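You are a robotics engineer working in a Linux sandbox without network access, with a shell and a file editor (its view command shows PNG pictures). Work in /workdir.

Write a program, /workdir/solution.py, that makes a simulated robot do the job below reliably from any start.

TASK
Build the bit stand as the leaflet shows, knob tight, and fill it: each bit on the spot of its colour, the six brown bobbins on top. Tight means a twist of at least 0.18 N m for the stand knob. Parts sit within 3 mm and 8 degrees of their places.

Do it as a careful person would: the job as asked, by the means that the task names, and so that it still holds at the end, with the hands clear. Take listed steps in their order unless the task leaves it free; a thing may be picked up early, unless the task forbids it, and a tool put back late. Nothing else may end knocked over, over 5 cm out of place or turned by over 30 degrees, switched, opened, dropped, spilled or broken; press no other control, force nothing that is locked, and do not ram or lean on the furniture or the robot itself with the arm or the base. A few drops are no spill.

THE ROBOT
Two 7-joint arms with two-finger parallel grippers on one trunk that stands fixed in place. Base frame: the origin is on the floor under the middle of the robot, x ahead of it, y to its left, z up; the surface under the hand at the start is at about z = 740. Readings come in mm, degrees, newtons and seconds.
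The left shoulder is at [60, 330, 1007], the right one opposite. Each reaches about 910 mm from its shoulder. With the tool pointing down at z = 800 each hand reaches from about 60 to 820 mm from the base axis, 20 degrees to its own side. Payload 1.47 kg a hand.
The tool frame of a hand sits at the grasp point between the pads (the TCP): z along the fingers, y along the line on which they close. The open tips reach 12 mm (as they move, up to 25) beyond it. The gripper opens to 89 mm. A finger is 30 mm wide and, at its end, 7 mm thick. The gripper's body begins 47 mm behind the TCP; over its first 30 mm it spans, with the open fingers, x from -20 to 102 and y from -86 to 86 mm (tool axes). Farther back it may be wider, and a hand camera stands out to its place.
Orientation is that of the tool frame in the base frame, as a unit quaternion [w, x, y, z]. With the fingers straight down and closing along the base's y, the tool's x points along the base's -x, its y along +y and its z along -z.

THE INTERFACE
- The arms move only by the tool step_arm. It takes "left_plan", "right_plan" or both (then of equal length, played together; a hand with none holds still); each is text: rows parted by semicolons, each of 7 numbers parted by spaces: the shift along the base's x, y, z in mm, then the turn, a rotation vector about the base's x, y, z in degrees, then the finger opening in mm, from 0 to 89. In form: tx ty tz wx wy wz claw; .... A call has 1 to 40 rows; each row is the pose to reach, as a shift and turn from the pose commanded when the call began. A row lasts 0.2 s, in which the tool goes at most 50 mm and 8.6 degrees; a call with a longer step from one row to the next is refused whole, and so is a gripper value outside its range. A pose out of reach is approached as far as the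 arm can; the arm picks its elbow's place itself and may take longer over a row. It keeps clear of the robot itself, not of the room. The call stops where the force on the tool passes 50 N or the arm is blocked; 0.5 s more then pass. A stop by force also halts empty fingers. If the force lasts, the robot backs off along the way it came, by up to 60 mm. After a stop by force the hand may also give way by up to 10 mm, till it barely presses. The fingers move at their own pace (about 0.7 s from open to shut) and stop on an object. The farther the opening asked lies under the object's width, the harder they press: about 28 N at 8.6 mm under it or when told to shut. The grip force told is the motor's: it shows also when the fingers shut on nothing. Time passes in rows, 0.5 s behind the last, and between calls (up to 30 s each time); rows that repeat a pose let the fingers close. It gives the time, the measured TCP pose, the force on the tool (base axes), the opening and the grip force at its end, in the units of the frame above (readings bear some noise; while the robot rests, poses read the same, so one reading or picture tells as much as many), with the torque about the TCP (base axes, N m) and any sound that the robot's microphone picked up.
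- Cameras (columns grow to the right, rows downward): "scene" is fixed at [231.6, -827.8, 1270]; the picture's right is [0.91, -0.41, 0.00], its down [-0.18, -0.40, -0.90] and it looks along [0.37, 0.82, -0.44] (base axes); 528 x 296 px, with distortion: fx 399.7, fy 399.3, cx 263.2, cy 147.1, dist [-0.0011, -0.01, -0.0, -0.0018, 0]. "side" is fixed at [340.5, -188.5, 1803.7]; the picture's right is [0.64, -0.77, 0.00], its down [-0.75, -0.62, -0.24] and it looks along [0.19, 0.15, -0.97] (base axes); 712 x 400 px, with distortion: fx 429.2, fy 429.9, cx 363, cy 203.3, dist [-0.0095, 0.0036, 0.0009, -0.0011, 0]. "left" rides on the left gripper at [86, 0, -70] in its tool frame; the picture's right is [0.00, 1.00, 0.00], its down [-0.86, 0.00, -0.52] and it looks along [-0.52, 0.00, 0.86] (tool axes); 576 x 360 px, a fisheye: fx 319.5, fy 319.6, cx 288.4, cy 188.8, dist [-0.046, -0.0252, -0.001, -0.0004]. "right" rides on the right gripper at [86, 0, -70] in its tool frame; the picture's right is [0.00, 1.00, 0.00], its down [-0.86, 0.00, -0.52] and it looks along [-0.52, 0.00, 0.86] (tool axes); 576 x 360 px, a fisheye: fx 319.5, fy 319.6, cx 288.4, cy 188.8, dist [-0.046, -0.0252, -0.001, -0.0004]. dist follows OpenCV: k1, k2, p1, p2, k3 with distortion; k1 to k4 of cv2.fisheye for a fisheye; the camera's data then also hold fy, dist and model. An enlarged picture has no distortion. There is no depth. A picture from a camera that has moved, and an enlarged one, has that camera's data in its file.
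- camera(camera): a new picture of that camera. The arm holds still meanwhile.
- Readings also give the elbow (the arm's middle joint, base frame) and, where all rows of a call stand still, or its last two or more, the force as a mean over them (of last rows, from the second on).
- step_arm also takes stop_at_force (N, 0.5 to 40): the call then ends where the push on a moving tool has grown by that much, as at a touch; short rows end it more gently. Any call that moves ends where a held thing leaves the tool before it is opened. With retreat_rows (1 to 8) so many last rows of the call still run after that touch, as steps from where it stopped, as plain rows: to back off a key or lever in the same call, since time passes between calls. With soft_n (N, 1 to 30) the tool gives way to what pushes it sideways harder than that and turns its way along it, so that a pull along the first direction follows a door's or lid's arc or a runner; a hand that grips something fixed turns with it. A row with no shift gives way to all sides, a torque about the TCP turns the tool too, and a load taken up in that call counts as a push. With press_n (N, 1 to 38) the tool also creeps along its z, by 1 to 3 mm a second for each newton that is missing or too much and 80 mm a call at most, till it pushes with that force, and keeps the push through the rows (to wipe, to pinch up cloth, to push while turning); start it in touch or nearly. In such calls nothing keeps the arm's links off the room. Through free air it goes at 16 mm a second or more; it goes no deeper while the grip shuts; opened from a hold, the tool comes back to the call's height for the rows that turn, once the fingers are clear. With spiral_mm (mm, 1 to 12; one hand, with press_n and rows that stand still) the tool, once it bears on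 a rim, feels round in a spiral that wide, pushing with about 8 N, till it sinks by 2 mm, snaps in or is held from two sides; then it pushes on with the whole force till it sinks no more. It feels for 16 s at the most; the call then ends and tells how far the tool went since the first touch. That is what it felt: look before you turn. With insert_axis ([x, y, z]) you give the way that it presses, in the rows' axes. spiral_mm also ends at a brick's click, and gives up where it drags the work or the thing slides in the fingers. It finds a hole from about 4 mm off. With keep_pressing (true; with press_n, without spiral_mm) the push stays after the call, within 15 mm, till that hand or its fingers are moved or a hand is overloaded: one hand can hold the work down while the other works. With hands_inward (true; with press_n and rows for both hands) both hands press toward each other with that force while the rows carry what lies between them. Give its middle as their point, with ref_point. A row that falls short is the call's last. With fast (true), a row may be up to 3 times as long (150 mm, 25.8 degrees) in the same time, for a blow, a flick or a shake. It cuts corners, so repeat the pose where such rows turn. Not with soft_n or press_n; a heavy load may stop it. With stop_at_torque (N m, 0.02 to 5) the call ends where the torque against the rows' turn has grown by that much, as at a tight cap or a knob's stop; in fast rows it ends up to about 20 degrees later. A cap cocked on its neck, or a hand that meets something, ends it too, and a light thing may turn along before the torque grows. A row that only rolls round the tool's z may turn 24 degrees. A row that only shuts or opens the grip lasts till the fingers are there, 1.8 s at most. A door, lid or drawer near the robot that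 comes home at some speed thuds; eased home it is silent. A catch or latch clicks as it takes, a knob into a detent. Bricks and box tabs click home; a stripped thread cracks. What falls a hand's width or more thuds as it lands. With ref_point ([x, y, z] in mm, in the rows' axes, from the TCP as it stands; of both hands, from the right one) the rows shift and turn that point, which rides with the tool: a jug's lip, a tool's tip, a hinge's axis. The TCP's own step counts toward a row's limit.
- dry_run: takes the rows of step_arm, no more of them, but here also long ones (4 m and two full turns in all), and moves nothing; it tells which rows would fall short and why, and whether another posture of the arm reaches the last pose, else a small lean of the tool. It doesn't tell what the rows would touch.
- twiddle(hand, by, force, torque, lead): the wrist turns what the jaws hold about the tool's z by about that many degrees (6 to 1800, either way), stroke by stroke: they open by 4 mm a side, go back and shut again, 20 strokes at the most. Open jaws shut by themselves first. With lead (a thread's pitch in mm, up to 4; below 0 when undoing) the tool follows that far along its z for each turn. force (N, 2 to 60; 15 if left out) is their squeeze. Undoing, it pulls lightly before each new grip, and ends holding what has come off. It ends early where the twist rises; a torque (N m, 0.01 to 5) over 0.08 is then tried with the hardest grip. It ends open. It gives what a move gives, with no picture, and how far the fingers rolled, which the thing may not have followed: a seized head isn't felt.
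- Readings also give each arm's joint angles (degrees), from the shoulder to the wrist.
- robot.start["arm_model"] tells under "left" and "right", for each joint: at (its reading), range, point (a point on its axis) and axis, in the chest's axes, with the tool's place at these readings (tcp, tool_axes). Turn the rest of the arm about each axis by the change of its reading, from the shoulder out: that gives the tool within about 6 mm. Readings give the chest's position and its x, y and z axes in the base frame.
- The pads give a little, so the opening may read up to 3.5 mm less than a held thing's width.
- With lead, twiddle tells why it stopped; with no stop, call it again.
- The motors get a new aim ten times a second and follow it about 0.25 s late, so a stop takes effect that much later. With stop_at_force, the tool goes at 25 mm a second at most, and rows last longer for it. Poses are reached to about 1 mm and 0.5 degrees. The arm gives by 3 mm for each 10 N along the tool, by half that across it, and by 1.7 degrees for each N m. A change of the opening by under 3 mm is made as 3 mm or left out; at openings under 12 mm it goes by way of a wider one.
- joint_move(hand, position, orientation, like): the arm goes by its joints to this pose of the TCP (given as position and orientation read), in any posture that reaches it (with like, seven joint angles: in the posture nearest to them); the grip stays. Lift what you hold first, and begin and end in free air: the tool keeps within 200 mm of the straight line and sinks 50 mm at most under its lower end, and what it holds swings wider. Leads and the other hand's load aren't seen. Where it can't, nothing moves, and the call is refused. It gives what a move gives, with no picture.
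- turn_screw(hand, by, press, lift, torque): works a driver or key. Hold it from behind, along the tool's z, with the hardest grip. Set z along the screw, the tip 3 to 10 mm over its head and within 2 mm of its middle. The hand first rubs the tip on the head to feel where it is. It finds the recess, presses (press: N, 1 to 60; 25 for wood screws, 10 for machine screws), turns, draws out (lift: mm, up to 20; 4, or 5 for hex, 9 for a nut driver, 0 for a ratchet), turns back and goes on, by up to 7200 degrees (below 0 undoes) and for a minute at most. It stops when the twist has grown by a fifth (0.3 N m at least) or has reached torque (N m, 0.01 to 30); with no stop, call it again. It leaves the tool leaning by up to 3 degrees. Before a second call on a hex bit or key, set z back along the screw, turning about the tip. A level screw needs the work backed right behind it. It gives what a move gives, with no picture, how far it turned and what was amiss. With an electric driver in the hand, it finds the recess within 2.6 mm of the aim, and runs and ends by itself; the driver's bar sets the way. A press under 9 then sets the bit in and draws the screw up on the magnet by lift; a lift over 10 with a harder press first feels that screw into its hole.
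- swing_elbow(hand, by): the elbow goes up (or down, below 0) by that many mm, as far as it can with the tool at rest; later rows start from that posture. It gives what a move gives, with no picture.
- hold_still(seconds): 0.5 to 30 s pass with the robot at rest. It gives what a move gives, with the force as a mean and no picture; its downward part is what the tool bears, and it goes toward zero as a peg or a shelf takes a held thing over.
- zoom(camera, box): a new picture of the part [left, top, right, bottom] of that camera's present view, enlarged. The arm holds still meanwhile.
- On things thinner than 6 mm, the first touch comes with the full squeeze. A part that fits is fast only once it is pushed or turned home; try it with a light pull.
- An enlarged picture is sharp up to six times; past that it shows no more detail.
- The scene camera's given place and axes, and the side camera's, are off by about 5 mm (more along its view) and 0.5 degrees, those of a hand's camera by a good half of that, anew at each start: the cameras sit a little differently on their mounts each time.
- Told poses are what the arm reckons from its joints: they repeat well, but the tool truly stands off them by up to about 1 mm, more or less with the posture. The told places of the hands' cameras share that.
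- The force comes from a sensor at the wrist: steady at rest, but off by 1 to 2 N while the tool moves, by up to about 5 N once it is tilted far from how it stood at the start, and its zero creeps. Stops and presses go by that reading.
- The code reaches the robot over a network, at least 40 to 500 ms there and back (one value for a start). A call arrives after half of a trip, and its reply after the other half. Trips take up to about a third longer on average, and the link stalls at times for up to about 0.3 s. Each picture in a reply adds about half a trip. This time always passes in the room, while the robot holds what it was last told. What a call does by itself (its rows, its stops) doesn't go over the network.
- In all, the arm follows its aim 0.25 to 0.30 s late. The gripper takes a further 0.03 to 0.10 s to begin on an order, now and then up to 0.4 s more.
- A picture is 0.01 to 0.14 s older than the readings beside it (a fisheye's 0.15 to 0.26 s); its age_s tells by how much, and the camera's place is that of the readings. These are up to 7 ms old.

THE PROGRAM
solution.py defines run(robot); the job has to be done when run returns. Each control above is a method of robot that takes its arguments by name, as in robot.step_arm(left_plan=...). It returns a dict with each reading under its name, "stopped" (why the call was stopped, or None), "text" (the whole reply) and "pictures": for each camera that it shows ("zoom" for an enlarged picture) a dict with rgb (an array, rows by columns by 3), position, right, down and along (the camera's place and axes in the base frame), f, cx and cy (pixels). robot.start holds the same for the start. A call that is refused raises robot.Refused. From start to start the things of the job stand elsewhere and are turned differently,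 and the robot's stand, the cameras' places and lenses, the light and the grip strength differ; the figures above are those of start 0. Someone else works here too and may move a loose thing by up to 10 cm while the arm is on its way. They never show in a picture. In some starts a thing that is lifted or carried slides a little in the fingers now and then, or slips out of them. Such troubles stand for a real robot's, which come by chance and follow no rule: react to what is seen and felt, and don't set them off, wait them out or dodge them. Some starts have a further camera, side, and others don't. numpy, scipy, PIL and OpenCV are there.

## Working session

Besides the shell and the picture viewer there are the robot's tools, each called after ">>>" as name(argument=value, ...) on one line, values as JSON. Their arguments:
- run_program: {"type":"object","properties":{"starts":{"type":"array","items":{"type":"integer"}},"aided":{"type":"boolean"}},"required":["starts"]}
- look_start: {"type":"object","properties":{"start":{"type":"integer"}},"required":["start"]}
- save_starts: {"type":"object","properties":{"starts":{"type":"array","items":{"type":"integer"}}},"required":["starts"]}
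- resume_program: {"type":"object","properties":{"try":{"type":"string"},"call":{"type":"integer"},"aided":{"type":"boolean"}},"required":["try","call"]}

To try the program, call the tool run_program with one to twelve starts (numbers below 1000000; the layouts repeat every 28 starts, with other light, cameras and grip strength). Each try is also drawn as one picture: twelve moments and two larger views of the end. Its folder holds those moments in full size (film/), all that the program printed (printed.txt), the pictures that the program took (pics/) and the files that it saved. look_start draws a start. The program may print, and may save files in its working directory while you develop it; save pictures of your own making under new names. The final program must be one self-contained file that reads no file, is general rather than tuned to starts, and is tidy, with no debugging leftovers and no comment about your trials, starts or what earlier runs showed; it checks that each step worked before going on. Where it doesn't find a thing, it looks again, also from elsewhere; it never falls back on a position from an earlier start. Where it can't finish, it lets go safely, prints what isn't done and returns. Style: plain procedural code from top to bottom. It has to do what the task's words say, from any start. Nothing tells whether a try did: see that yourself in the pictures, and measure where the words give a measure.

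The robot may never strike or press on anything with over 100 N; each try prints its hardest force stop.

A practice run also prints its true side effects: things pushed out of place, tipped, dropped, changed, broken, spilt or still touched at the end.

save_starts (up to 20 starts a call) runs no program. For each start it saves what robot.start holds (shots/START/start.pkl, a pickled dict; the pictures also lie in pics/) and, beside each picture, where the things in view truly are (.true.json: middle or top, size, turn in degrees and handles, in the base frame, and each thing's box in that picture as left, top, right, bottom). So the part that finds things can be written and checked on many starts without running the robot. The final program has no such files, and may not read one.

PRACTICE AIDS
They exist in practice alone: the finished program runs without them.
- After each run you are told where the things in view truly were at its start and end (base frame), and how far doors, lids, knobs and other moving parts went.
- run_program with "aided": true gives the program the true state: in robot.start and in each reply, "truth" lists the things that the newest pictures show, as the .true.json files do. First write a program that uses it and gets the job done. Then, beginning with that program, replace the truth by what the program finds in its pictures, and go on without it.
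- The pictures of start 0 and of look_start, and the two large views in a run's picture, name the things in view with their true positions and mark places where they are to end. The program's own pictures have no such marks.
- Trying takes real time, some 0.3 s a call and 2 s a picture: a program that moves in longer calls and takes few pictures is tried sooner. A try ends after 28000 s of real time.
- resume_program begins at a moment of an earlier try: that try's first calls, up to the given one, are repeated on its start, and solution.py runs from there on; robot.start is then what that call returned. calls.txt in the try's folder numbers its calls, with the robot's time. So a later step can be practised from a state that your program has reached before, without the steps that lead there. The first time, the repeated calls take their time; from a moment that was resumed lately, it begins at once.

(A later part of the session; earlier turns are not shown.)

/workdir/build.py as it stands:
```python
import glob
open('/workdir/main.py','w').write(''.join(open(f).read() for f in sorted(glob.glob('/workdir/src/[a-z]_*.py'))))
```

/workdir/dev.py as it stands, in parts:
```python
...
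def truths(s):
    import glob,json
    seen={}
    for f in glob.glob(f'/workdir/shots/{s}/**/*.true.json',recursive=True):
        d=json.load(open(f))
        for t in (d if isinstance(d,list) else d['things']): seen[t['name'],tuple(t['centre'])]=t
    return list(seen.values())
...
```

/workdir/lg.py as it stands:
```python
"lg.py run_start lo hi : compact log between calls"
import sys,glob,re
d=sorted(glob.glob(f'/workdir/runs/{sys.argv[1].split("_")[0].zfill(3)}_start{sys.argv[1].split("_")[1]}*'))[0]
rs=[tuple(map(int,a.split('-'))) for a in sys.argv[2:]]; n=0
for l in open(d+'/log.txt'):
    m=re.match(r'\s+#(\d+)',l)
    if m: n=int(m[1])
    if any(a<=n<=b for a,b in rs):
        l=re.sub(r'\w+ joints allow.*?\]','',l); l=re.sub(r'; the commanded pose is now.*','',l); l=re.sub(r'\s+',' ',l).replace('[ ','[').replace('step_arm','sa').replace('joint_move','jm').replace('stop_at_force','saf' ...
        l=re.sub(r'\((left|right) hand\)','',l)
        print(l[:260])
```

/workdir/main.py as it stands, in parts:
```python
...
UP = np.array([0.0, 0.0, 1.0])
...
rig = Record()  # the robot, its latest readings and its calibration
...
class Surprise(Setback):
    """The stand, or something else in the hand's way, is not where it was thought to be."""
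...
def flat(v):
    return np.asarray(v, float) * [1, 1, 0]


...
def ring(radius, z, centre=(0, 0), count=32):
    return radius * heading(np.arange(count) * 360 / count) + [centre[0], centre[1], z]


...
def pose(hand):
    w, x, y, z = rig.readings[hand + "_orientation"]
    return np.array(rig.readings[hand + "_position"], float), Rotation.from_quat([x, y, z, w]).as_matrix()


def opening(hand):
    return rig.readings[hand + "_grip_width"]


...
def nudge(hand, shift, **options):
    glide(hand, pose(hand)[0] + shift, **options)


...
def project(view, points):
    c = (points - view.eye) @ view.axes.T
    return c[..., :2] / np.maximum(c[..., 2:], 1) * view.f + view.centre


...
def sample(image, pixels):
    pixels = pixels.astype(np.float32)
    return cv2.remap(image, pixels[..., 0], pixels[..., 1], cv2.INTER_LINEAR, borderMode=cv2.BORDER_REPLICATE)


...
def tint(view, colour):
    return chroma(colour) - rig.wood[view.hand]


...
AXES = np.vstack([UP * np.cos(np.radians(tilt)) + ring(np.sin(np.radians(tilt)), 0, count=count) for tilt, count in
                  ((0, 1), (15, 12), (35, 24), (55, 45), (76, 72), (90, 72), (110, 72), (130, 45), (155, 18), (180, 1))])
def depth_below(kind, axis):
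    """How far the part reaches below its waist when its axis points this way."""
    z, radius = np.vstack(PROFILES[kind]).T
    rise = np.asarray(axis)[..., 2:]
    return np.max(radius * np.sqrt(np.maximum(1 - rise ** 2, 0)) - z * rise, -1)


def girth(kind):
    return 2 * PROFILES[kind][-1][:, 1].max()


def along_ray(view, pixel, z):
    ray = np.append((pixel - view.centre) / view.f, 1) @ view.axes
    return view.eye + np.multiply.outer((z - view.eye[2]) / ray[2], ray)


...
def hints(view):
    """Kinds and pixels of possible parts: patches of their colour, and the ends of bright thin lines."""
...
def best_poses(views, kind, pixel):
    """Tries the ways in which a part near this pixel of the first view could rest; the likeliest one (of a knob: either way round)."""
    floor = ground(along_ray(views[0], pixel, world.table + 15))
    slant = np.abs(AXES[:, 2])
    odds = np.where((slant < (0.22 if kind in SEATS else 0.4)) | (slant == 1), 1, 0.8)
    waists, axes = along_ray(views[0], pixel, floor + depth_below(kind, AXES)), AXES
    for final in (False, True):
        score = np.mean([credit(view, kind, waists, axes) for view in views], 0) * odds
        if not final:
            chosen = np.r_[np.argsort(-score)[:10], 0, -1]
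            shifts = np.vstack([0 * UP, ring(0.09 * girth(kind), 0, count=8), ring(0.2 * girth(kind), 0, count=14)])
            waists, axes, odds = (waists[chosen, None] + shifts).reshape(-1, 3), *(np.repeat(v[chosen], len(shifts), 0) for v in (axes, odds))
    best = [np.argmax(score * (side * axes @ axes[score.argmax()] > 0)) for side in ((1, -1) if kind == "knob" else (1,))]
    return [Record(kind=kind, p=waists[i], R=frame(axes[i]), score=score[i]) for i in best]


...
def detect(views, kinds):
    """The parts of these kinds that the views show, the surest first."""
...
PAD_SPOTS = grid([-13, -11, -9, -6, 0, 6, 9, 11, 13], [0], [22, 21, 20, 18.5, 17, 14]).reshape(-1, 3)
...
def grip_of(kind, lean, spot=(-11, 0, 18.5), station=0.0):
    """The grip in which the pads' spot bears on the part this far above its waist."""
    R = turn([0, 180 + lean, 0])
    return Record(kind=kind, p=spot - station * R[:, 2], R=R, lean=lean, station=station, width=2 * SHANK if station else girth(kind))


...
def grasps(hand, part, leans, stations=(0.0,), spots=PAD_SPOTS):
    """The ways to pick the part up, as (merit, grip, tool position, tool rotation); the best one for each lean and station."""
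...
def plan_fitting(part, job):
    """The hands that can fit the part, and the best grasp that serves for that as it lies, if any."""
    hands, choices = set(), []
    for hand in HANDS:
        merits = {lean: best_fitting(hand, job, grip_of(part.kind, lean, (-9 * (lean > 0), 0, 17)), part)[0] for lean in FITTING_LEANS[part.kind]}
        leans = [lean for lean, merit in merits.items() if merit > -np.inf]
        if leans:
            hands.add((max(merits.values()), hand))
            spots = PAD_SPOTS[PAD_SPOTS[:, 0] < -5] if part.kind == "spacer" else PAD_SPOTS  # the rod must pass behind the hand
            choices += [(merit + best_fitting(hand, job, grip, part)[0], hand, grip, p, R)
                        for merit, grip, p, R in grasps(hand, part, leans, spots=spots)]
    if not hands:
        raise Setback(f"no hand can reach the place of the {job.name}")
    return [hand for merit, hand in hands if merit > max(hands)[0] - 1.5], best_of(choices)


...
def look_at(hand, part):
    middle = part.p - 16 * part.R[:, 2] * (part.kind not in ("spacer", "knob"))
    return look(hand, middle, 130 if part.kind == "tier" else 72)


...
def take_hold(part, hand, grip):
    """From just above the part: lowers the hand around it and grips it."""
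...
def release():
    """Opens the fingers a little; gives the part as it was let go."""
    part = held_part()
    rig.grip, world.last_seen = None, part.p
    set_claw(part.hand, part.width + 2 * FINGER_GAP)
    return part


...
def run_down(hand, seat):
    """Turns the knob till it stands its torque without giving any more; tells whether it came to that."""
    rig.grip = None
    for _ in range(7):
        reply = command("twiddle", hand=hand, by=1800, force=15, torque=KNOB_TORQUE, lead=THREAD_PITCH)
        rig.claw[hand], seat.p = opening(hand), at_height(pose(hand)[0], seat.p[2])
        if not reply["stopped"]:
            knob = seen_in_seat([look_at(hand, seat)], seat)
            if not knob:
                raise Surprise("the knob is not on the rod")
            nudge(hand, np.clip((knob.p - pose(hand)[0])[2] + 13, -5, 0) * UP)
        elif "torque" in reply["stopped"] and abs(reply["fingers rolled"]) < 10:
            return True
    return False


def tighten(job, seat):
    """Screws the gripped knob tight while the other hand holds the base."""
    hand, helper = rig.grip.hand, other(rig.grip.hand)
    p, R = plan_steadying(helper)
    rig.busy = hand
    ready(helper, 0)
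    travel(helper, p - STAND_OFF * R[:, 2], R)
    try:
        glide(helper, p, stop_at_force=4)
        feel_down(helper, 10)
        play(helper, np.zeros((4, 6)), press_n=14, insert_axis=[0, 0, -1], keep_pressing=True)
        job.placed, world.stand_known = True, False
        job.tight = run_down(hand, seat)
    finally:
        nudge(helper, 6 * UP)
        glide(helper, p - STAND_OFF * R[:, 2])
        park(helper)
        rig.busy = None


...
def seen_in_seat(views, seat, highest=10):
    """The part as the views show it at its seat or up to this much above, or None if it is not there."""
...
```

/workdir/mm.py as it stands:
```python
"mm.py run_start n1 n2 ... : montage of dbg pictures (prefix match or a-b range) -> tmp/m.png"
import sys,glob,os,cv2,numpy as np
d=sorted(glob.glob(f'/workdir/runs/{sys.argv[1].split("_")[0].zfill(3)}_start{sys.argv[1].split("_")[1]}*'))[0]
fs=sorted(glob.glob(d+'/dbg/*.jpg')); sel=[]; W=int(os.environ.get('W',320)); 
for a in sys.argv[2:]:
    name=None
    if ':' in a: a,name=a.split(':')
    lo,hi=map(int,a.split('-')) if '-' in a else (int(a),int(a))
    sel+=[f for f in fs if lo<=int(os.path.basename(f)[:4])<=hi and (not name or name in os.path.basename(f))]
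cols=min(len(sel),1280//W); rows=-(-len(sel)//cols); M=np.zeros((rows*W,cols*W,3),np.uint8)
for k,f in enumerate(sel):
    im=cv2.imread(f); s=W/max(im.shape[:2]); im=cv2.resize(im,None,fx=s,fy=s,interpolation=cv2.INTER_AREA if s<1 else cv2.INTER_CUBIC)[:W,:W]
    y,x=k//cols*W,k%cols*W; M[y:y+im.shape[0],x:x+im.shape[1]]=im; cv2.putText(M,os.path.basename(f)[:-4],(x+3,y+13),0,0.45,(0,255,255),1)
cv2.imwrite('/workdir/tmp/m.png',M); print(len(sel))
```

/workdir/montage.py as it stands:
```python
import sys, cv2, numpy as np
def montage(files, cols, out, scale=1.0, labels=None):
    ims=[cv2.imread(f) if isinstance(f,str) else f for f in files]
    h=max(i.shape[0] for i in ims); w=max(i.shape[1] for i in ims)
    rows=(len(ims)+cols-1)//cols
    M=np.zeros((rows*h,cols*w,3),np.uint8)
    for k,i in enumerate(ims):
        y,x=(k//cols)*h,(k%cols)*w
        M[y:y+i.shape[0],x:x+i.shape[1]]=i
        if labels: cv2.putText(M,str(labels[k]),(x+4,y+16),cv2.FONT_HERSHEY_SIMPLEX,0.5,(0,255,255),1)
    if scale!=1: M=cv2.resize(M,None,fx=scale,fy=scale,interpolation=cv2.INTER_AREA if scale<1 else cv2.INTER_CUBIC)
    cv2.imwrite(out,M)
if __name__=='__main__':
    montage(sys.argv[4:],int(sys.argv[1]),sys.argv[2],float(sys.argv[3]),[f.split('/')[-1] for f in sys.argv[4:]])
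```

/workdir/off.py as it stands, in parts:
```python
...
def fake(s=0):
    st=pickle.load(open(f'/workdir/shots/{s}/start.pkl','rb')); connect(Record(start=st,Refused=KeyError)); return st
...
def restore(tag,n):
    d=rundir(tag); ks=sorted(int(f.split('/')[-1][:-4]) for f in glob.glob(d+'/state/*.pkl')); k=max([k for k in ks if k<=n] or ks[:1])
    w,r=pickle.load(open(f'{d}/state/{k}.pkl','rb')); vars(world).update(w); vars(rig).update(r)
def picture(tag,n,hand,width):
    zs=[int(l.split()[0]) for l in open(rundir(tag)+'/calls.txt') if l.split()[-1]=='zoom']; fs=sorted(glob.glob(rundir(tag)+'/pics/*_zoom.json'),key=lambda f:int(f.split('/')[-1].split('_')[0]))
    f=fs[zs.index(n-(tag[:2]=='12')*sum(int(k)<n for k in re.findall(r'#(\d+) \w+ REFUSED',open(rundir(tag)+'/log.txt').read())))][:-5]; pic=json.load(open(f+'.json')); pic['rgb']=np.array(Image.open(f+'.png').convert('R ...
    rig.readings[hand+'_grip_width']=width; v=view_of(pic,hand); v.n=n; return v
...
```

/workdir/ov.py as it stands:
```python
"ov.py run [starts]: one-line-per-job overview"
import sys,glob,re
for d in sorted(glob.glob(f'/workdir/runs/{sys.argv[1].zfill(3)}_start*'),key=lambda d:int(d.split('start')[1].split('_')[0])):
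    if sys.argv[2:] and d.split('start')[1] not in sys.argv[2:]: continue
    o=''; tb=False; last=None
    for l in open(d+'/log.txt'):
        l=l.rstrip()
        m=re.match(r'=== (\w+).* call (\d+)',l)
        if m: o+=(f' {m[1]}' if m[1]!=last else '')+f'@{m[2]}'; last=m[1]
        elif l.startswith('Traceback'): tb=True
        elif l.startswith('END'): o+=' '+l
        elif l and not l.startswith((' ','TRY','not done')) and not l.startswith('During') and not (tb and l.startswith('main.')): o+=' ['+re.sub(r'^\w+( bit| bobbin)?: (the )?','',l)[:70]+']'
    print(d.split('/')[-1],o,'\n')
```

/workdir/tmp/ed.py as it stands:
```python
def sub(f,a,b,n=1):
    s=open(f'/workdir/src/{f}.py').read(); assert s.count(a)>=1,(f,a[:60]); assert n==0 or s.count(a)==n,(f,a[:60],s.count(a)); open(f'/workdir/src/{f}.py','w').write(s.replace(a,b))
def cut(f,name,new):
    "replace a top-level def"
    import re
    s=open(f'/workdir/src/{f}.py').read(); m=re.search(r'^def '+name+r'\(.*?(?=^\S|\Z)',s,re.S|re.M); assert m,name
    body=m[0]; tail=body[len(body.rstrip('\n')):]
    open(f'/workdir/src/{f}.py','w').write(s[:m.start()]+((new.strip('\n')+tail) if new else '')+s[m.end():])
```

```bash
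cd /workdir && W=320 python mm.py 17_9 627 635 641 652 655 658 661 1060-1123; python lg.py 17_9 1022-1123 | grep -v " jm \| sa [lr][36] " | cut -c1-230 | tail -48
```

```text
16
 #1109 twiddle r {'by': 1800, 'force': 15, 'torque': 0.26, 'lead': 1.5} t1822 p[566.3 5.1 905.1] w0.0 g20.3 F[0.8 -0.6 0.5] M0.01 J[31 30 3 87 -2 64 -4] STOP the grip shut on nothing fingers rolled: 190.0|strokes: 2 
 #1110 twiddle r {'by': 1800, 'force': 15, 'torque': 0.26, 'lead': 1.5} t1824 p[566.3 5.2 905.1] w0.0 g20.4 F[0.9 -0.8 0.4] M0.01 J[31 30 3 87 -2 64 -4] STOP the jaws are shut, and hold nothing fingers rolled: 0.0|strokes: 0 
 #1111 twiddle r {'by': 1800, 'force': 15, 'torque': 0.26, 'lead': 1.5} t1826 p[566.3 5.2 905.1] w0.0 g19.9 F[0.9 -0.7 0.5] M0.0 J[31 30 3 87 -2 64 -4] STOP the jaws are shut, and hold nothing fingers rolled: 0.0|strokes: 0 
 #1112 twiddle r {'by': 1800, 'force': 15, 'torque': 0.26, 'lead': 1.5} t1828 p[566.3 5.2 905.1] w0.0 g20.2 F[0.8 -0.7 0.3] M0.0 J[31 30 3 87 -2 64 -4] STOP the jaws are shut, and hold nothing fingers rolled: 0.0|strokes: 0 
 #1113 twiddle r {'by': 1800, 'force': 15, 'torque': 0.26, 'lead': 1.5} t1830 p[566.3 5.2 905.1] w0.0 g19.9 F[1. -0.7 0.4] M0.01 J[31 30 3 87 -2 64 -4] STOP the jaws are shut, and hold nothing fingers rolled: 0.0|strokes: 0 
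 #1114 twiddle r {'by': 1800, 'force': 15, 'torque': 0.26, 'lead': 1.5} t1832 p[566.3 5.2 905.1] w0.0 g20.9 F[1. -0.6 0.2] M0.0 J[31 30 3 87 -2 64 -4] STOP the jaws are shut, and hold nothing fingers rolled: 0.0|strokes: 0 
 #1115 twiddle r {'by': 1800, 'force': 15, 'torque': 0.26, 'lead': 1.5} t1835 p[566.3 5.1 905.1] w0.0 g20.3 F[1. -0.7 0.2] M0.0 J[31 30 3 87 -2 64 -4] STOP the jaws are shut, and hold nothing fingers rolled: 0.0|strokes: 0 
 #1116 sa l1 t1835 p[532.1 100.3 786.2] w0.0 g19.2 F[0.6 0. 2.8] M0.1 J[9 24 4 132 112 47 114] 
 #1117 sa l4 t1838 p[483. 200.9 859.3] w0.0 g19.2 F[-0.7 0.3 0.3] M0.08 J[0 4 -3 147 92 54 125] 
 #1120 sa r1 t1846 p[566.8 4.9 930.3] w0.0 g20.0 F[0.8 -0.7 0.4] M0.0 J[31 29 3 84 -2 67 -4] 
 seat knob None 
knob: the knob is not right in its place 
Traceback (most recent call last): 
 File "/workdir/main.py", line 1846, in do_step 
 work_on(job) 
 ~~~~~~~^^^^^ 
 File "/workdir/trial.py", line 63, in work_on 
 return w0(job) 
 File "/workdir/main.py", line 1814, in work_on 
 fit_part(job) 
 ~~~~~~~~^^^^^ 
 File "/workdir/main.py", line 1751, in fit_part 
 return leave_in_seat(job, seat, hand) 
 File "/workdir/main.py", line 1717, in leave_in_seat 
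 raise Surprise(f"the {job.name} is not right in its place") 
main.Surprise: the knob is not right in its place 
 
During handling of the above exception, another exception occurred: 
 
Traceback (most recent call last): 
 File "/workdir/trial.py", line 83, in run 
 try: (MAIN[0] or M.run)(robot) 
 ~~~~~~~~~~~~~~~~~~^^^^^^^ 
 File "/workdir/main.py", line 1860, in run 
 if not do_step([job for job in world.jobs if job.step == step]): 
 ~~~~~~~^^^^^^^^^^^^^^^^^^^^^^^^^^^^^^^^^^^^^^^^^^^^^^^^^ 
 File "/workdir/main.py", line 1851, in do_step 
 attempt(let_go) 
 ~~~~~~~^^^^^^^^ 
 File "/workdir/main.py", line 1823, in attempt 
 action(*arguments) 
 ~~~~~~^^^^^^^^^^^^ 
 File "/workdir/trial.py", line 70, in let_go 
 if count[0]>=OPT.get('setbacks',12): raise Cut('too many setbacks') 
 ^^^^^^^^^^^^^^^^^^^^^^^^^^^^^^ 
dev.Cut: too many setbacks 
 
END calls 1123 real 2481 cpu 129 
```

View /workdir/tmp/m.png

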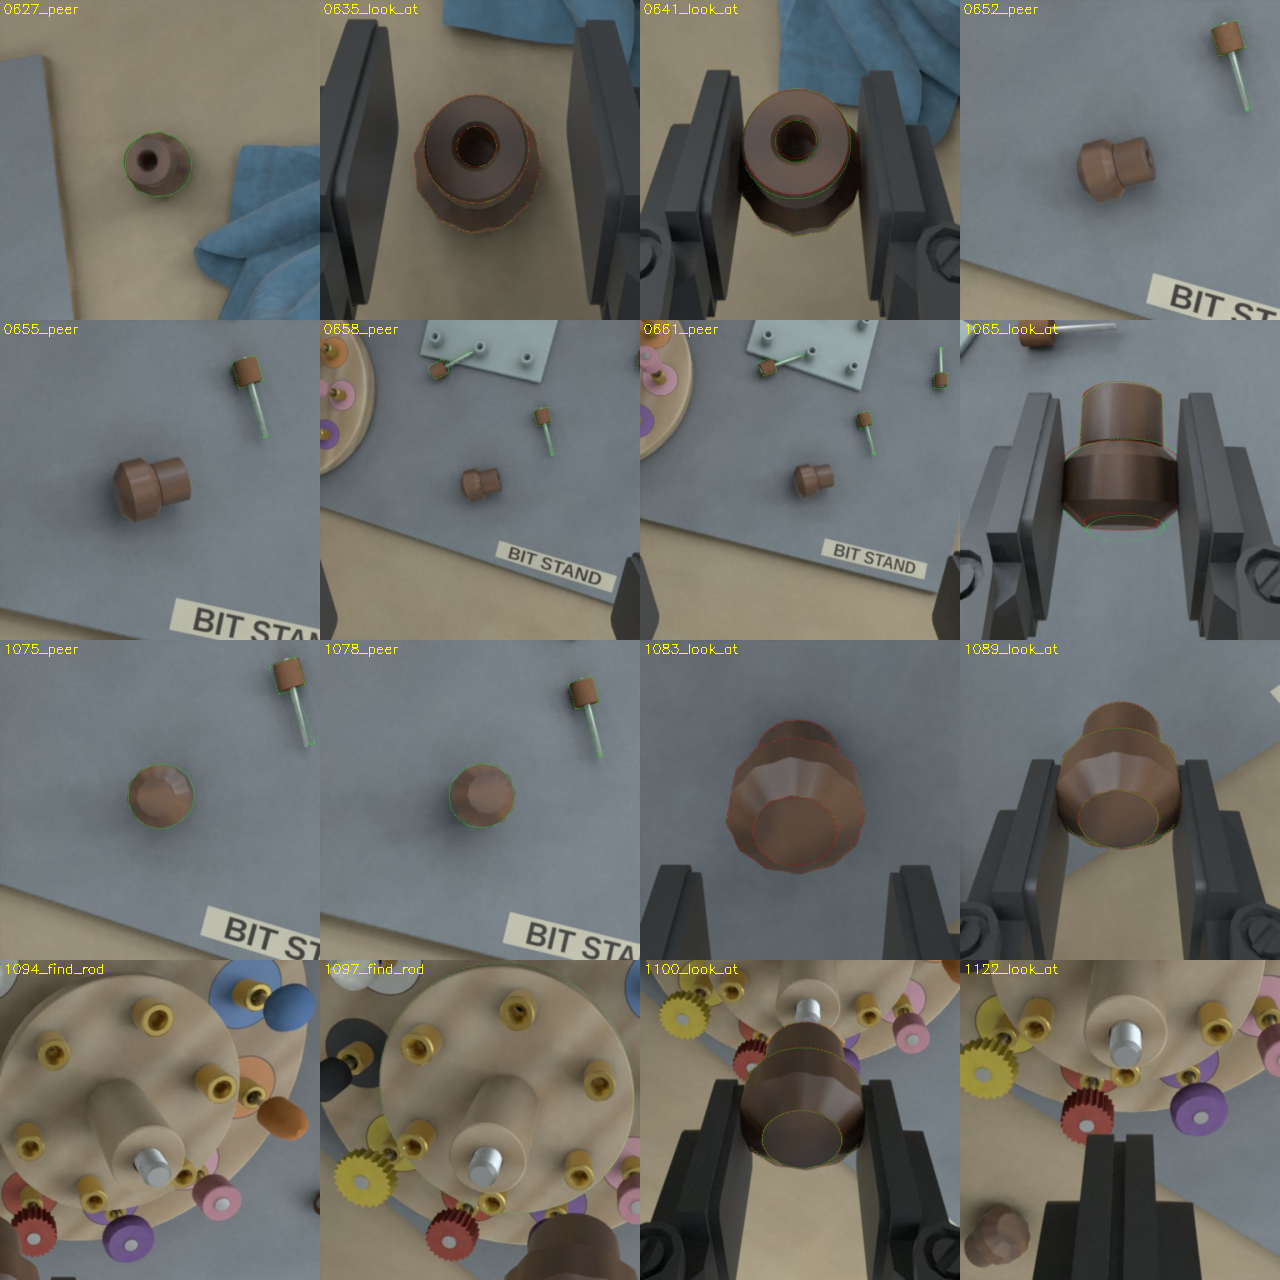

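```bash
cd /workdir && python lg.py 17_9 1090-1110 | cut -c1-260; for s in 0 5 7 2 3; do echo == $s; grep -A32 "=== knob" runs/017_start$s/log.txt | grep -E "find_rod|grip <|saf|stop_at|twiddle" | cut -c1-240 | tail -8; done; cat > t24.py <<'EOF'
from off import *
fake(9); restore('17_9',650)
for ns in ([652,655],[658,661]):
    vs=[picture('17_9',n,'right',88.6) for n in ns]
    for v in vs:
        c=sample(v.image,project(v,np.array([543,-214,765.])+ring(7,0))[None])[0]
        print(tint(v,c).mean(0),(c.mean(-1)-v.level).round(2)[::3])
        print([(k,along_ray(v,px,760).round()) for k,px in hints(v) if k=='knob'])
    print([(p.kind,p.p,p.R[:,2],p.score) for p in detect(vs,{'knob'})])
EOF
python t24.py
```

```text
 #1090 sa r6 t1766 p[531.4 -194.1 975.5] w30.0 g24.9 F[0.5 -0.7 0.5] M0.0 J[16 4 0 111 0 66 58] 
 #1091 jm r t1768 p[524. 29.8 975.6] w30.0 g24.8 F[0.4 -0.5 0.4] M-0.01 J[37 23 1 85 -1 72 -10] 
 #1092 sa r6 {'saf': 5} t1770 p[524.5 29.3 932.5] w30.0 g25.2 F[0.6 -0.7 0. ] M-0.01 J[36 24 2 90 -1 66 -10] 
 #1095 sa r2 t1772 p[580.2 -20.2 932.3] w30.0 g24.9 F[0.8 -0.5 0.2] M0.01 J[31 28 0 85 0 67 -18] 
 fit find_rod n[1094, 1097] d[-0.68 -0.5 1.48] t[0. 0. 0.] s0.70 
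 #1098 sa r1 t1775 p[567.1 3.3 927.7] w30.0 g25.0 F[0.1 -0.4 0. ] M0.0 J[33 29 1 85 0 67 -15] 
 fit check_grip n[1100] d[0.01 -0.02 0.01] t[0.05 -0.07 0. ] s0.65 
 fit check_grip n[1100] d[0.59 0.57 1. ] t[-0.51 0.45 -0. ] s0.70 
 grip <kind=knob p=[8.91 -0.06 19.42] R=[-0.01 -0. -1. ] lean=0 station=0.00 hand=right> 
 #1101 sa r1 t1777 p[567.5 3.5 918.9] w30.0 g25.0 F[0.5 -0.3 0.6] M0.01 J[33 29 1 86 0 66 -15] 
 #1102 sa r10 {'saf': 3} t1779 p[567.5 2.9 907.8] w30.0 g25.0 F[0.3 -1.1 -2.5] M0.01 J[32 30 1 86 0 64 -15] STOP row 7 : touch; the commanded pose now lies on the row's line, as far along as the tool got 
 #1103 sa l3 t1781 p[421. 499.9 1020.3] w0.0 g20.0 F[-0.7 0.3 0.7] M-0.02 J[-24 -34 -6 149 17 40 -41] 
 #1104 jm l t1786 p[483.5 202.1 975.3] w0.0 g19.2 F[-0.7 0.4 0.4] M0.08 J[-3 -15 -1 146 78 56 148] 
 #1105 sa l6 {'saf': 5} t1792 p[482.2 201.8 858.6] w0.0 g19.7 F[-1.2 0.6 0.4] M0.12 J[-2 4 -1 147 92 54 125] 
 #1106 sa l4 {'saf': 4} t1798 p[530.7 99.8 794.6] w0.0 g19.4 F[-0.7 0.4 0.5] M0.08 J[9 23 4 133 111 46 116] 
 #1107 sa l5 {'saf': 3} t1800 p[531.8 99.6 786.1] w0.0 g19.3 F[-0.7 0.4 1.1] M0.09 J[9 24 4 132 112 47 115] STOP row 5 : touch; the commanded pose now lies on the row's line, as far along as the tool got 
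 #1108 sa l4 {'press_n': 14, 'insert_axis': [0, 0, -1], 'keep_pressing': True} t1801 p[531.8 99.7 785.8] w0.0 g19.1 F[-6.9 3.3 14.7] M0.05 J[9 25 4 132 112 48 114] 
 #1109 twiddle r {'by': 1800, 'force': 15, 'torque': 0.26, 'lead': 1.5} t1822 p[566.3 5.1 905.1] w0.0 g20.3 F[0.8 -0.6 0.5] M0.01 J[31 30 3 87 -2 64 -4] STOP the grip shut on nothing fingers rolled: 190.0|strokes: 2 
 #1110 twiddle r {'by': 1800, 'force': 15, 'torque': 0.26, 'lead': 1.5} t1824 p[566.3 5.2 905.1] w0.0 g20.4 F[0.9 -0.8 0.4] M0.01 J[31 30 3 87 -2 64 -4] STOP the jaws are shut, and hold nothing fingers rolled: 0.0|strokes: 0 
== 0
== 5
   #698 step_arm r12 {'stop_at_force': 3} t1272 p[ 566.5 -261.   787.7] w34.8 g0.1 F[0.6 0.8 0.1] M0.01 J[   7   23    1  118   -1   39 -153]  
      grip <kind=knob p=[ 0.23  0.   16.64] R=[ 0.01 -0.   -1.  ] lean=0 station=0.00 hand=right>
   #705 step_arm r6 {'stop_at_force': 5} t1284 p[608.  -39.6 930.1] w29.1 g24.8 F[ 0.7  0.6 -0.4] M0.01 J[  26   32    3   80   -1   69 -125]  
      fit find_rod n[707, 710] d[0.27 0.   1.21] t[0. 0. 0.] s0.68
      grip <kind=knob p=[ 0.67 -0.02 17.09] R=[ 0.02  0.   -1.  ] lean=0 station=0.00 hand=right>
   #715 step_arm r10 {'stop_at_force': 3} t1293 p[621.8   8.2 905.3] w29.1 g25.1 F[0.8 1.  0.3] M0.01 J[  28   41    4   68   -2   71 -122] STOP stopped in row 7 (right hand): the force on the tool changed by as much as was asked; the comma
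   #718 step_arm l6 {'stop_at_force': 5} t1305 p[496.6 180.1 858.6] w0.0 g19.2 F[ 0.6 -0.2 -0.9] M-0.03 J[ 10   2  -5 149 111  45 122]  
   #719 step_arm l4 {'stop_at_force': 4} t1312 p[562.5  88.5 793.5] w0.0 g18.9 F[ 0.5 -0.1 -0.9] M-0.02 J[ 16  25   1 129 128  41 113]  
== 7
== 2
== 3
[0.11 0.05] [-0.46 -0.49 -0.47 -0.43 -0.49 -0.44 -0.43 -0.45 -0.4  -0.78 -0.35]
[('knob', array([ 536., -204.,  760.]))]
[0.1  0.06] [-0.35 -0.45 -0.32 -0.34 -0.37 -0.53 -0.5  -0.47 -0.45 -0.28 -0.18]
[('knob', array([ 538., -207.,  760.]))]
[]
[0.1  0.06] [-0.44 -0.52 -0.45 -0.45 -0.54 -0.48 -0.5  -0.51 -0.43 -0.76 -0.38]
[('knob', array([ 536., -205.,  760.]))]
[0.09 0.07] [-0.33 -0.42 -0.34 -0.31 -0.39 -0.6  -0.51 -0.48 -0.48 -0.29 -0.17]
[('knob', array([ 536., -207.,  760.]))]
[('knob', array([ 536.34, -202.54,  763.18]), array([0.03, 0.28, 0.96]), np.float64(0.47680359230974567))]
```

```bash
cd /workdir/tmp && cat > e1.py <<'EOF'
from ed import *
sub('e_scene','''    waists, axes = along_ray(views[0], pixel, floor + depth_below(kind, AXES)), AXES
''','''    waists, axes = along_ray(views[0], pixel, floor + depth_below(kind, AXES)) + 4 * flat(AXES) * (kind == "knob"), AXES
''')
sub('g_plan','''            spots = PAD_SPOTS[PAD_SPOTS[:, 0] < -5] if part.kind == "spacer" else PAD_SPOTS  # the rod must pass behind the hand
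''','''''')
sub('g_plan','''grasps(hand, part, leans, spots=spots)]''','''grasps(hand, part, leans, spots=FITTING_SPOTS.get(part.kind, PAD_SPOTS))]''')
sub('g_plan','''ROLLS = ''','''FITTING_SPOTS = {"spacer": PAD_SPOTS[PAD_SPOTS[:, 0] < -5],  # the rod must pass behind the hand
                 "knob": PAD_SPOTS[PAD_SPOTS[:, 0] == 0]}  # the wrist must turn about its axis
ROLLS = ''')
sub('h_act','''    tighten(job, seat)
    return seat
''','''    if abs(rig.grip.p[0]) > 1.5:
        job.placed, knob = True, release()
        take_hold(knob, knob.hand, grip_of("knob", 0, 17 * UP))
    tighten(job, seat)
    return seat
''')
sub('h_act','''        if not reply["stopped"]:
            knob = seen_in_seat([look_at(hand, seat)], seat)
            if not knob:
                raise Surprise("the knob is not on the rod")
            nudge(hand, np.clip((knob.p - pose(hand)[0])[2] + 13, -5, 0) * UP)
        elif "torque" in reply["stopped"] and abs(reply["fingers rolled"]) < 10:
            return True
''','''        if "torque" not in (reply["stopped"] or ""):
            knob = opening(hand) > girth("knob") and seen_in_seat([look_at(hand, seat)], seat)
            if not knob:
                raise Surprise("the knob is not on the rod")
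            nudge(hand, np.clip((knob.p - pose(hand)[0])[2] + 13, -5, 0) * UP)
        elif abs(reply["fingers rolled"]) < 10:
            return True
''')
EOF
python e1.py; cd .. && python build.py; python t24.py | grep "array(\[ *-\?[01]\.[0-9]*, "; grep -h twiddle runs/01[3-7]*/log.txt | cut -c1-330 | sed 's/{.*}//; s/F\[.*J\[[^]]*\]//' | head -24; python ov.py 17 7
```

```text
[('knob', array([ 534.67, -200.4 ,  764.47]), array([-0.49,  0.87,  0.09]), np.float64(0.6457553548229842))]
[('knob', array([ 534.6 , -200.19,  763.56]), array([-0.49,  0.87,  0.02]), np.float64(0.6441441644001669))]
   #179 twiddle r  t368 p[612.  -38.1 903.3] w43.6 g0.0  STOP the twist at the wrist rose to the torque asked for fingers rolled: 839.0|strokes: 8
   #186 twiddle r  t377 p[615.6 -40.8 899.6] w42.4 g0.1   fingers rolled: 1010.0|strokes: 7
   #187 twiddle r  t437 p[616.  -41.9 898.6] w42.8 g0.1   fingers rolled: 900.0|strokes: 6
   #188 twiddle r  t472 p[614.4 -41.8 897.9] w43.6 g0.1  STOP the twist at the wrist rose to the torque asked for fingers rolled: 233.0|strokes: 4
   #192 twiddle r  t488 p[614.7 -42.2 898.2] w43.6 g0.1  STOP the twist at the wrist rose to the torque asked for fingers rolled: 1.0|strokes: 2
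   #196 twiddle r  t505 p[613.8 -41.7 897.8] w43.6 g0.0  STOP the twist at the wrist rose to the torque asked for fingers rolled: 1.0|strokes: 2
   #200 twiddle r  t520 p[612.7 -41.4 898.1] w43.6 g0.1  STOP the twist at the wrist rose to the torque asked for fingers rolled: 0.0|strokes: 2
   #204 twiddle r  t536 p[611.7 -40.9 898.3] w43.6 g0.1  STOP the twist at the wrist rose to the torque asked for fingers rolled: 1.0|strokes: 2
   #722 twiddle r  t1380 p[621.2   9.  900.5] w43.5 g0.1   fingers rolled: 1200.0|strokes: 7
   #726 twiddle r  t1442 p[621.2   8.7 896.5] w42.9 g0.0   fingers rolled: 890.0|strokes: 6
   #730 twiddle r  t1467 p[621.    9.1 893.3] w42.9 g0.1  STOP the twist at the wrist rose to the torque asked for fingers rolled: 63.0|strokes: 3
   #731 twiddle r  t1478 p[620.5   8.8 894.4] w44.1 g0.0  STOP the twist at the wrist rose to the torque asked for fingers rolled: 1.0|strokes: 2
   #1109 twiddle r  t1822 p[566.3   5.1 905.1] w0.0 g20.3  STOP the grip shut on nothing fingers rolled: 190.0|strokes: 2
   #1110 twiddle r  t1824 p[566.3   5.2 905.1] w0.0 g20.4  STOP the jaws are shut, and hold nothing fingers rolled: 0.0|strokes: 0
   #1111 twiddle r  t1826 p[566.3   5.2 905.1] w0.0 g19.9  STOP the jaws are shut, and hold nothing fingers rolled: 0.0|strokes: 0
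   #1112 twiddle r  t1828 p[566.3   5.2 905.1] w0.0 g20.2  STOP the jaws are shut, and hold nothing fingers rolled: 0.0|strokes: 0
   #1113 twiddle r  t1830 p[566.3   5.2 905.1] w0.0 g19.9  STOP the jaws are shut, and hold nothing fingers rolled: 0.0|strokes: 0
   #1114 twiddle r  t1832 p[566.3   5.2 905.1] w0.0 g20.9  STOP the jaws are shut, and hold nothing fingers rolled: 0.0|strokes: 0
   #1115 twiddle r  t1835 p[566.3   5.1 905.1] w0.0 g20.3  STOP the jaws are shut, and hold nothing fingers rolled: 0.0|strokes: 0
017_start7  grey@67@91 [right hand did not get where it was sent]@131 green@137@160 [left hand did not get where it was sent]@204 [green bit is not right in its place]@245 [green bit is not right in its place] blue@285 [blue part has turned in the fingers] [blue bit cannot be fitted as it is held]@365 [blue bit does not go into its socket]@443 orange@478@502 pink@544 [pink part is not in the fingers]@573 [pink part is not in the fingers] [dev.Cut: too many setbacks] END calls 604 real 1390 cpu 67 
```

```bash
cd /workdir && python lg.py 17_7 225-285 | grep -v " jm \| sa [lr][36] " | cut -c1-200 | tail -52; W=320 python mm.py 17_7 228-285
```

```text
 fit hover_over n[229] d[-1.99 -3.78 0. ] t[-2.83 3.2 -0.4 ] s0.67 
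 fit hover_over n[229] d[-0.02 0.06 0. ] t[-0.35 -0.05 0.01] s0.66 
 #230 sa r1 t457 p[643.7 -102.8 861.1] w24.8 g0.0 F[0.7 -0.4 0.3] M-0.04 J[32 49 -3 64 -23 82 -60] 
 #231 sa r12 {'saf': 3} t461 p[643.8 -102.5 829.3] w24.8 g0.1 F[0.4 -0.1 -0.3] M-0.01 J[32 51 -3 65 -23 79 -59] 
 #233 sa r2 {'saf': 12, 'soft_n': 3} t463 p[644. -102.4 829.2] w18.4 g28.1 F[-2.5 -1.2 6.3] M-0.01 J[32 51 -3 65 -23 79 -59] 
 #235 sa r1 t466 p[643.7 -102.3 850.5] w23.9 g0.1 F[0.3 0.3 0.2] M-0.01 J[32 50 -3 64 -23 81 -60] 
 seat green (array([0.48, 0.02, -2.16]), 0.81) 
green bit: the green bit is not right in its place 
 fit find_base n[242, 245] d[0.1 0.47 0. ] t[0. 0. 0.] s0.74 
 fit find_base n[242, 245] d[0. 0.01 0. ] t[0. 0. 0.] s0.77 
=== green bit call 245 t480 real 550 cpu 36 
 seat green (array([2.38, -1.12, -3.65]), 0.72) 
 plan_fitting 1.0s <kind=green p=[643.38 -102.41 808.19] R=[0. 0. 1.] score=0.72> [[left, right], [left, <kind=green p=[9. 0. 17.] R=[-0.57 0. -0.82] lean=35 station=0.00>, [641.57 -103.91 827.28], z[
 fit hover_over n[257] d[4.34 3.37 0. ] t[-0.71 -3.83 0.02] s0.44 
 fit hover_over n[257] d[0.03 -0.02 0. ] t[-0.06 0.01 -0. ] s0.44 
 plan_fitting 1.1s <kind=green p=[647.75 -99.06 808.19] R=[-0.07 0.01 1. ] score=0.72> [[left, right], [left, <kind=green p=[6. 0. 18.5] R=[-0.34 0. -0.94] lean=20 station=0.00>, [646.62 -98.1 827.59]
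 fit hover_over n[263] d[-4.81 -6.98 0. ] t[-2.69 2.25 -0.23] s0.49 
 fit hover_over n[263] d[-0.01 0.1 0. ] t[-1.28 1.6 -0.14] s0.51 
 plan_fitting 1.1s <kind=green p=[642.93 -105.94 808.19] R=[0. 0.08 1. ] score=0.72> [[left, right], [left, <kind=green p=[11. 0. 18.5] R=[-0.42 0. -0.91] lean=25 station=0.00>, [643.98 -106.03 829.69
 fit hover_over n[269] d[2.19 0.55 0. ] t[-2.58 -1.14 0.08] s0.64 
 fit hover_over n[269] d[-0.03 0.05 0. ] t[0. -0.14 0.02] s0.65 
 #270 sa l1 t534 p[645.7 -104.9 861.5] w23.9 g0.0 F[1.1 0.6 -0.4] M-0.11 J[27 42 9 86 25 28 131] 
 #271 sa l12 {'saf': 3} t537 p[645.5 -104.2 830.2] w23.9 g0.1 F[0.9 0.2 -0.4] M-0.09 J[27 45 10 86 26 24 129] 
 #273 sa l2 {'saf': 15, 'soft_n': 3} t540 p[645.5 -104.4 830.2] w18.7 g27.9 F[-0.5 1. 3.6] M-0.1 J[27 45 10 86 26 24 129] 
 #275 sa l1 t543 p[645. -104.1 851. ] w23.9 g0.1 F[0.8 0.1 -1. ] M-0.08 J[27 42 9 86 26 27 130] 
 seat green (array([-0.39, 0.55, -2.32]), 0.72) 
green bit: the green bit is not right in its place 
 fit find_base n[282, 285] d[0.12 0.57 0. ] t[0. 0. 0.01] s0.74 
 fit find_base n[282, 285] d[0.01 -0.01 0. ] t[0. 0. 0.01] s0.77 
=== blue bit call 285 t558 real 637 cpu 40 
12
```

View /workdir/tmp/m.png

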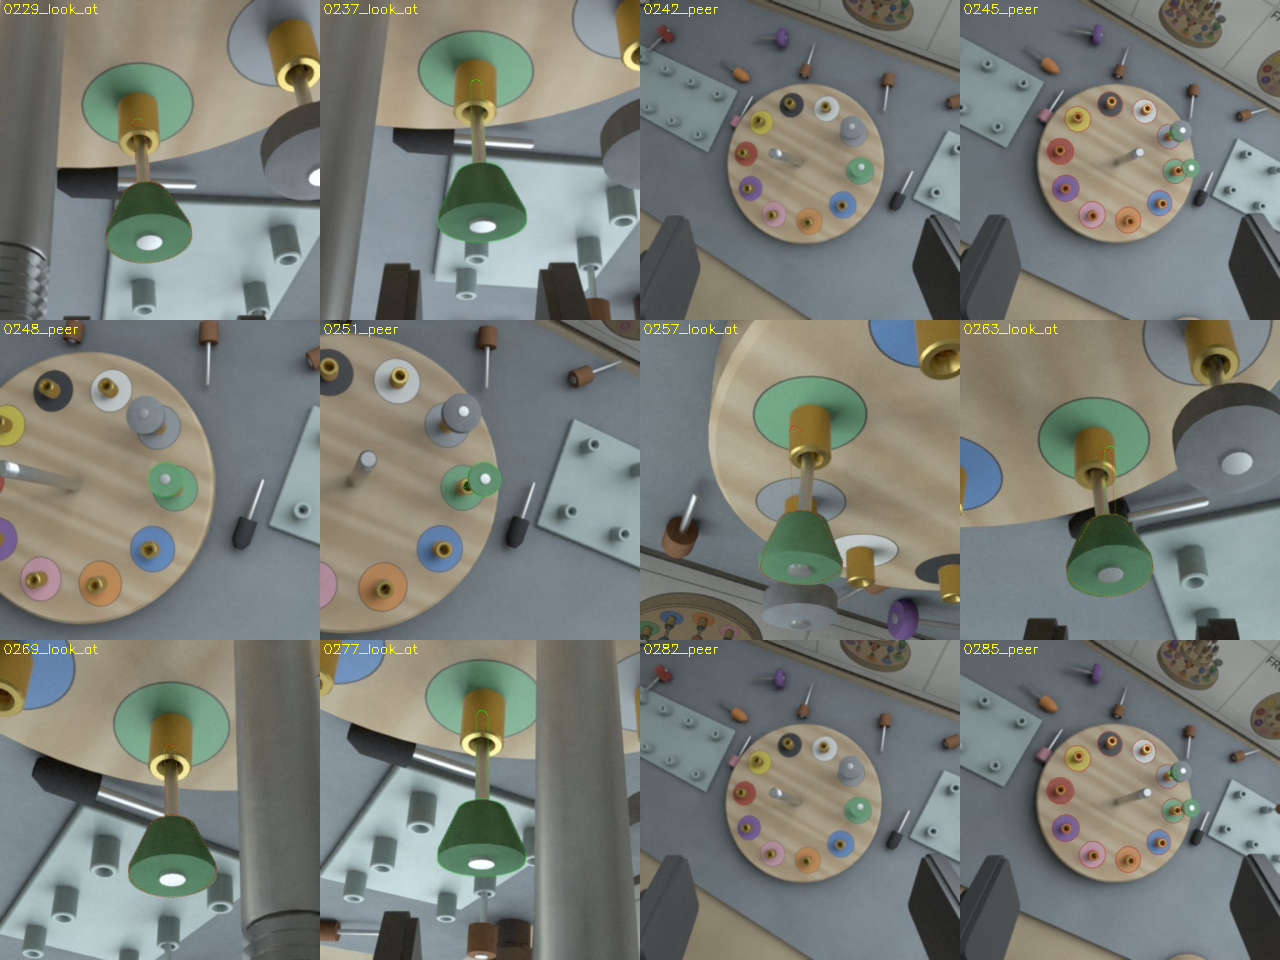

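```bash
cd /workdir && cat > seats.py <<'EOF'
import glob,re,sys,collections,numpy as np
D=collections.defaultdict(list)
for pat in sys.argv[1:]:
  for f in sorted(glob.glob(f'runs/{pat}*/log.txt')):
    L=open(f).read().split('\n')
    for i,l in enumerate(L):
        m=re.match(r'\s+seat (\w+) \(array\(\[(.*?)\]\), ([\d.]+)',l)
        if m and 'step_arm' in L[i-1]: D[m[1]].append(float(m[2].split(',')[2]))
for k,v in D.items(): print(k,'med %.1f'%np.median(v),np.round(sorted(v),1))
EOF
python seats.py 015 016 017 019 020; cat > t25.py <<'EOF'
from dev import *
for t in truths(0)+truths(5): print(t['name'],t['size'],t['tilt'],t['centre'])
EOF
python t25.py | sort | awk '!s[$1 $2]++'
```

```text
grey med -1.0 [-1.1 -1.  -1.  -1.  -0.7 -0.7]
green med -1.5 [-2.3 -2.2 -2.  -1.7 -1.4 -1.3 -0.9 -0.3]
blue med -1.3 [-1.7 -1.4 -1.3 -1.3 -0.9 -0.9 -0.8]
orange med -0.6 [-1.  -0.9 -0.6 -0.6 -0.6 -0.5]
pink med -0.4 [-0.6 -0.4 -0.4  0.   0.1]
purple med -1.0 [-1.4 -1.  -0.9]
yellow med -0.8 [-1.  -0.8 -0.7 -0.4]
white med -0.8 [-1.2 -0.9 -0.8 -0.7]
red med -1.1 [-1.3 -1.1 -0.8]
black med -1.1 [-1.4 -0.9]
spacer med -0.8 [-0.9 -0.6]
tier med 1.0 [0.7 1.3]
knob med 0.5 [0.5]
brown med -1.1 [-1.4 -1.2 -1.2 -1.  -0.9 -0.6]
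ball stone [16.0, 16.0, 44.0] 79 [751.0, 193.0, 754.0]
barrel stone [16.0, 16.0, 43.0] 90 [554.0, 76.0, 757.0]
bit stand base [180.0, 180.0, 120.0] 0 [615.0, -40.0, 809.0]
bristle wheel [21.0, 21.0, 41.0] 90 [624.0, 259.0, 763.0]
buffing wheel [22.0, 22.0, 41.0] 90 [609.0, 128.0, 760.0]
bullet stone [13.0, 13.0, 48.0] 90 [590.0, 103.0, 759.0]
cup stone [19.0, 19.0, 42.0] 79 [549.0, 175.0, 754.0]
felt cone [14.0, 14.0, 48.0] 90 [613.0, 363.0, 756.0]
flap wheel [19.0, 19.0, 42.0] 90 [578.0, 304.0, 758.0]
rubber point [12.0, 12.0, 47.0] 90 [561.0, 213.0, 755.0]
sanding bobbin [13.0, 13.0, 42.0] 90 [589.0, -175.0, 755.0]
saucer stone [22.0, 22.0, 41.0] 90 [683.0, 159.0, 760.0]
turned spacer [29.0, 30.0, 30.0] 0 [534.0, -290.0, 764.0]
upper tier [90.0, 90.0, 58.0] 0 [493.0, -209.0, 778.0]
```

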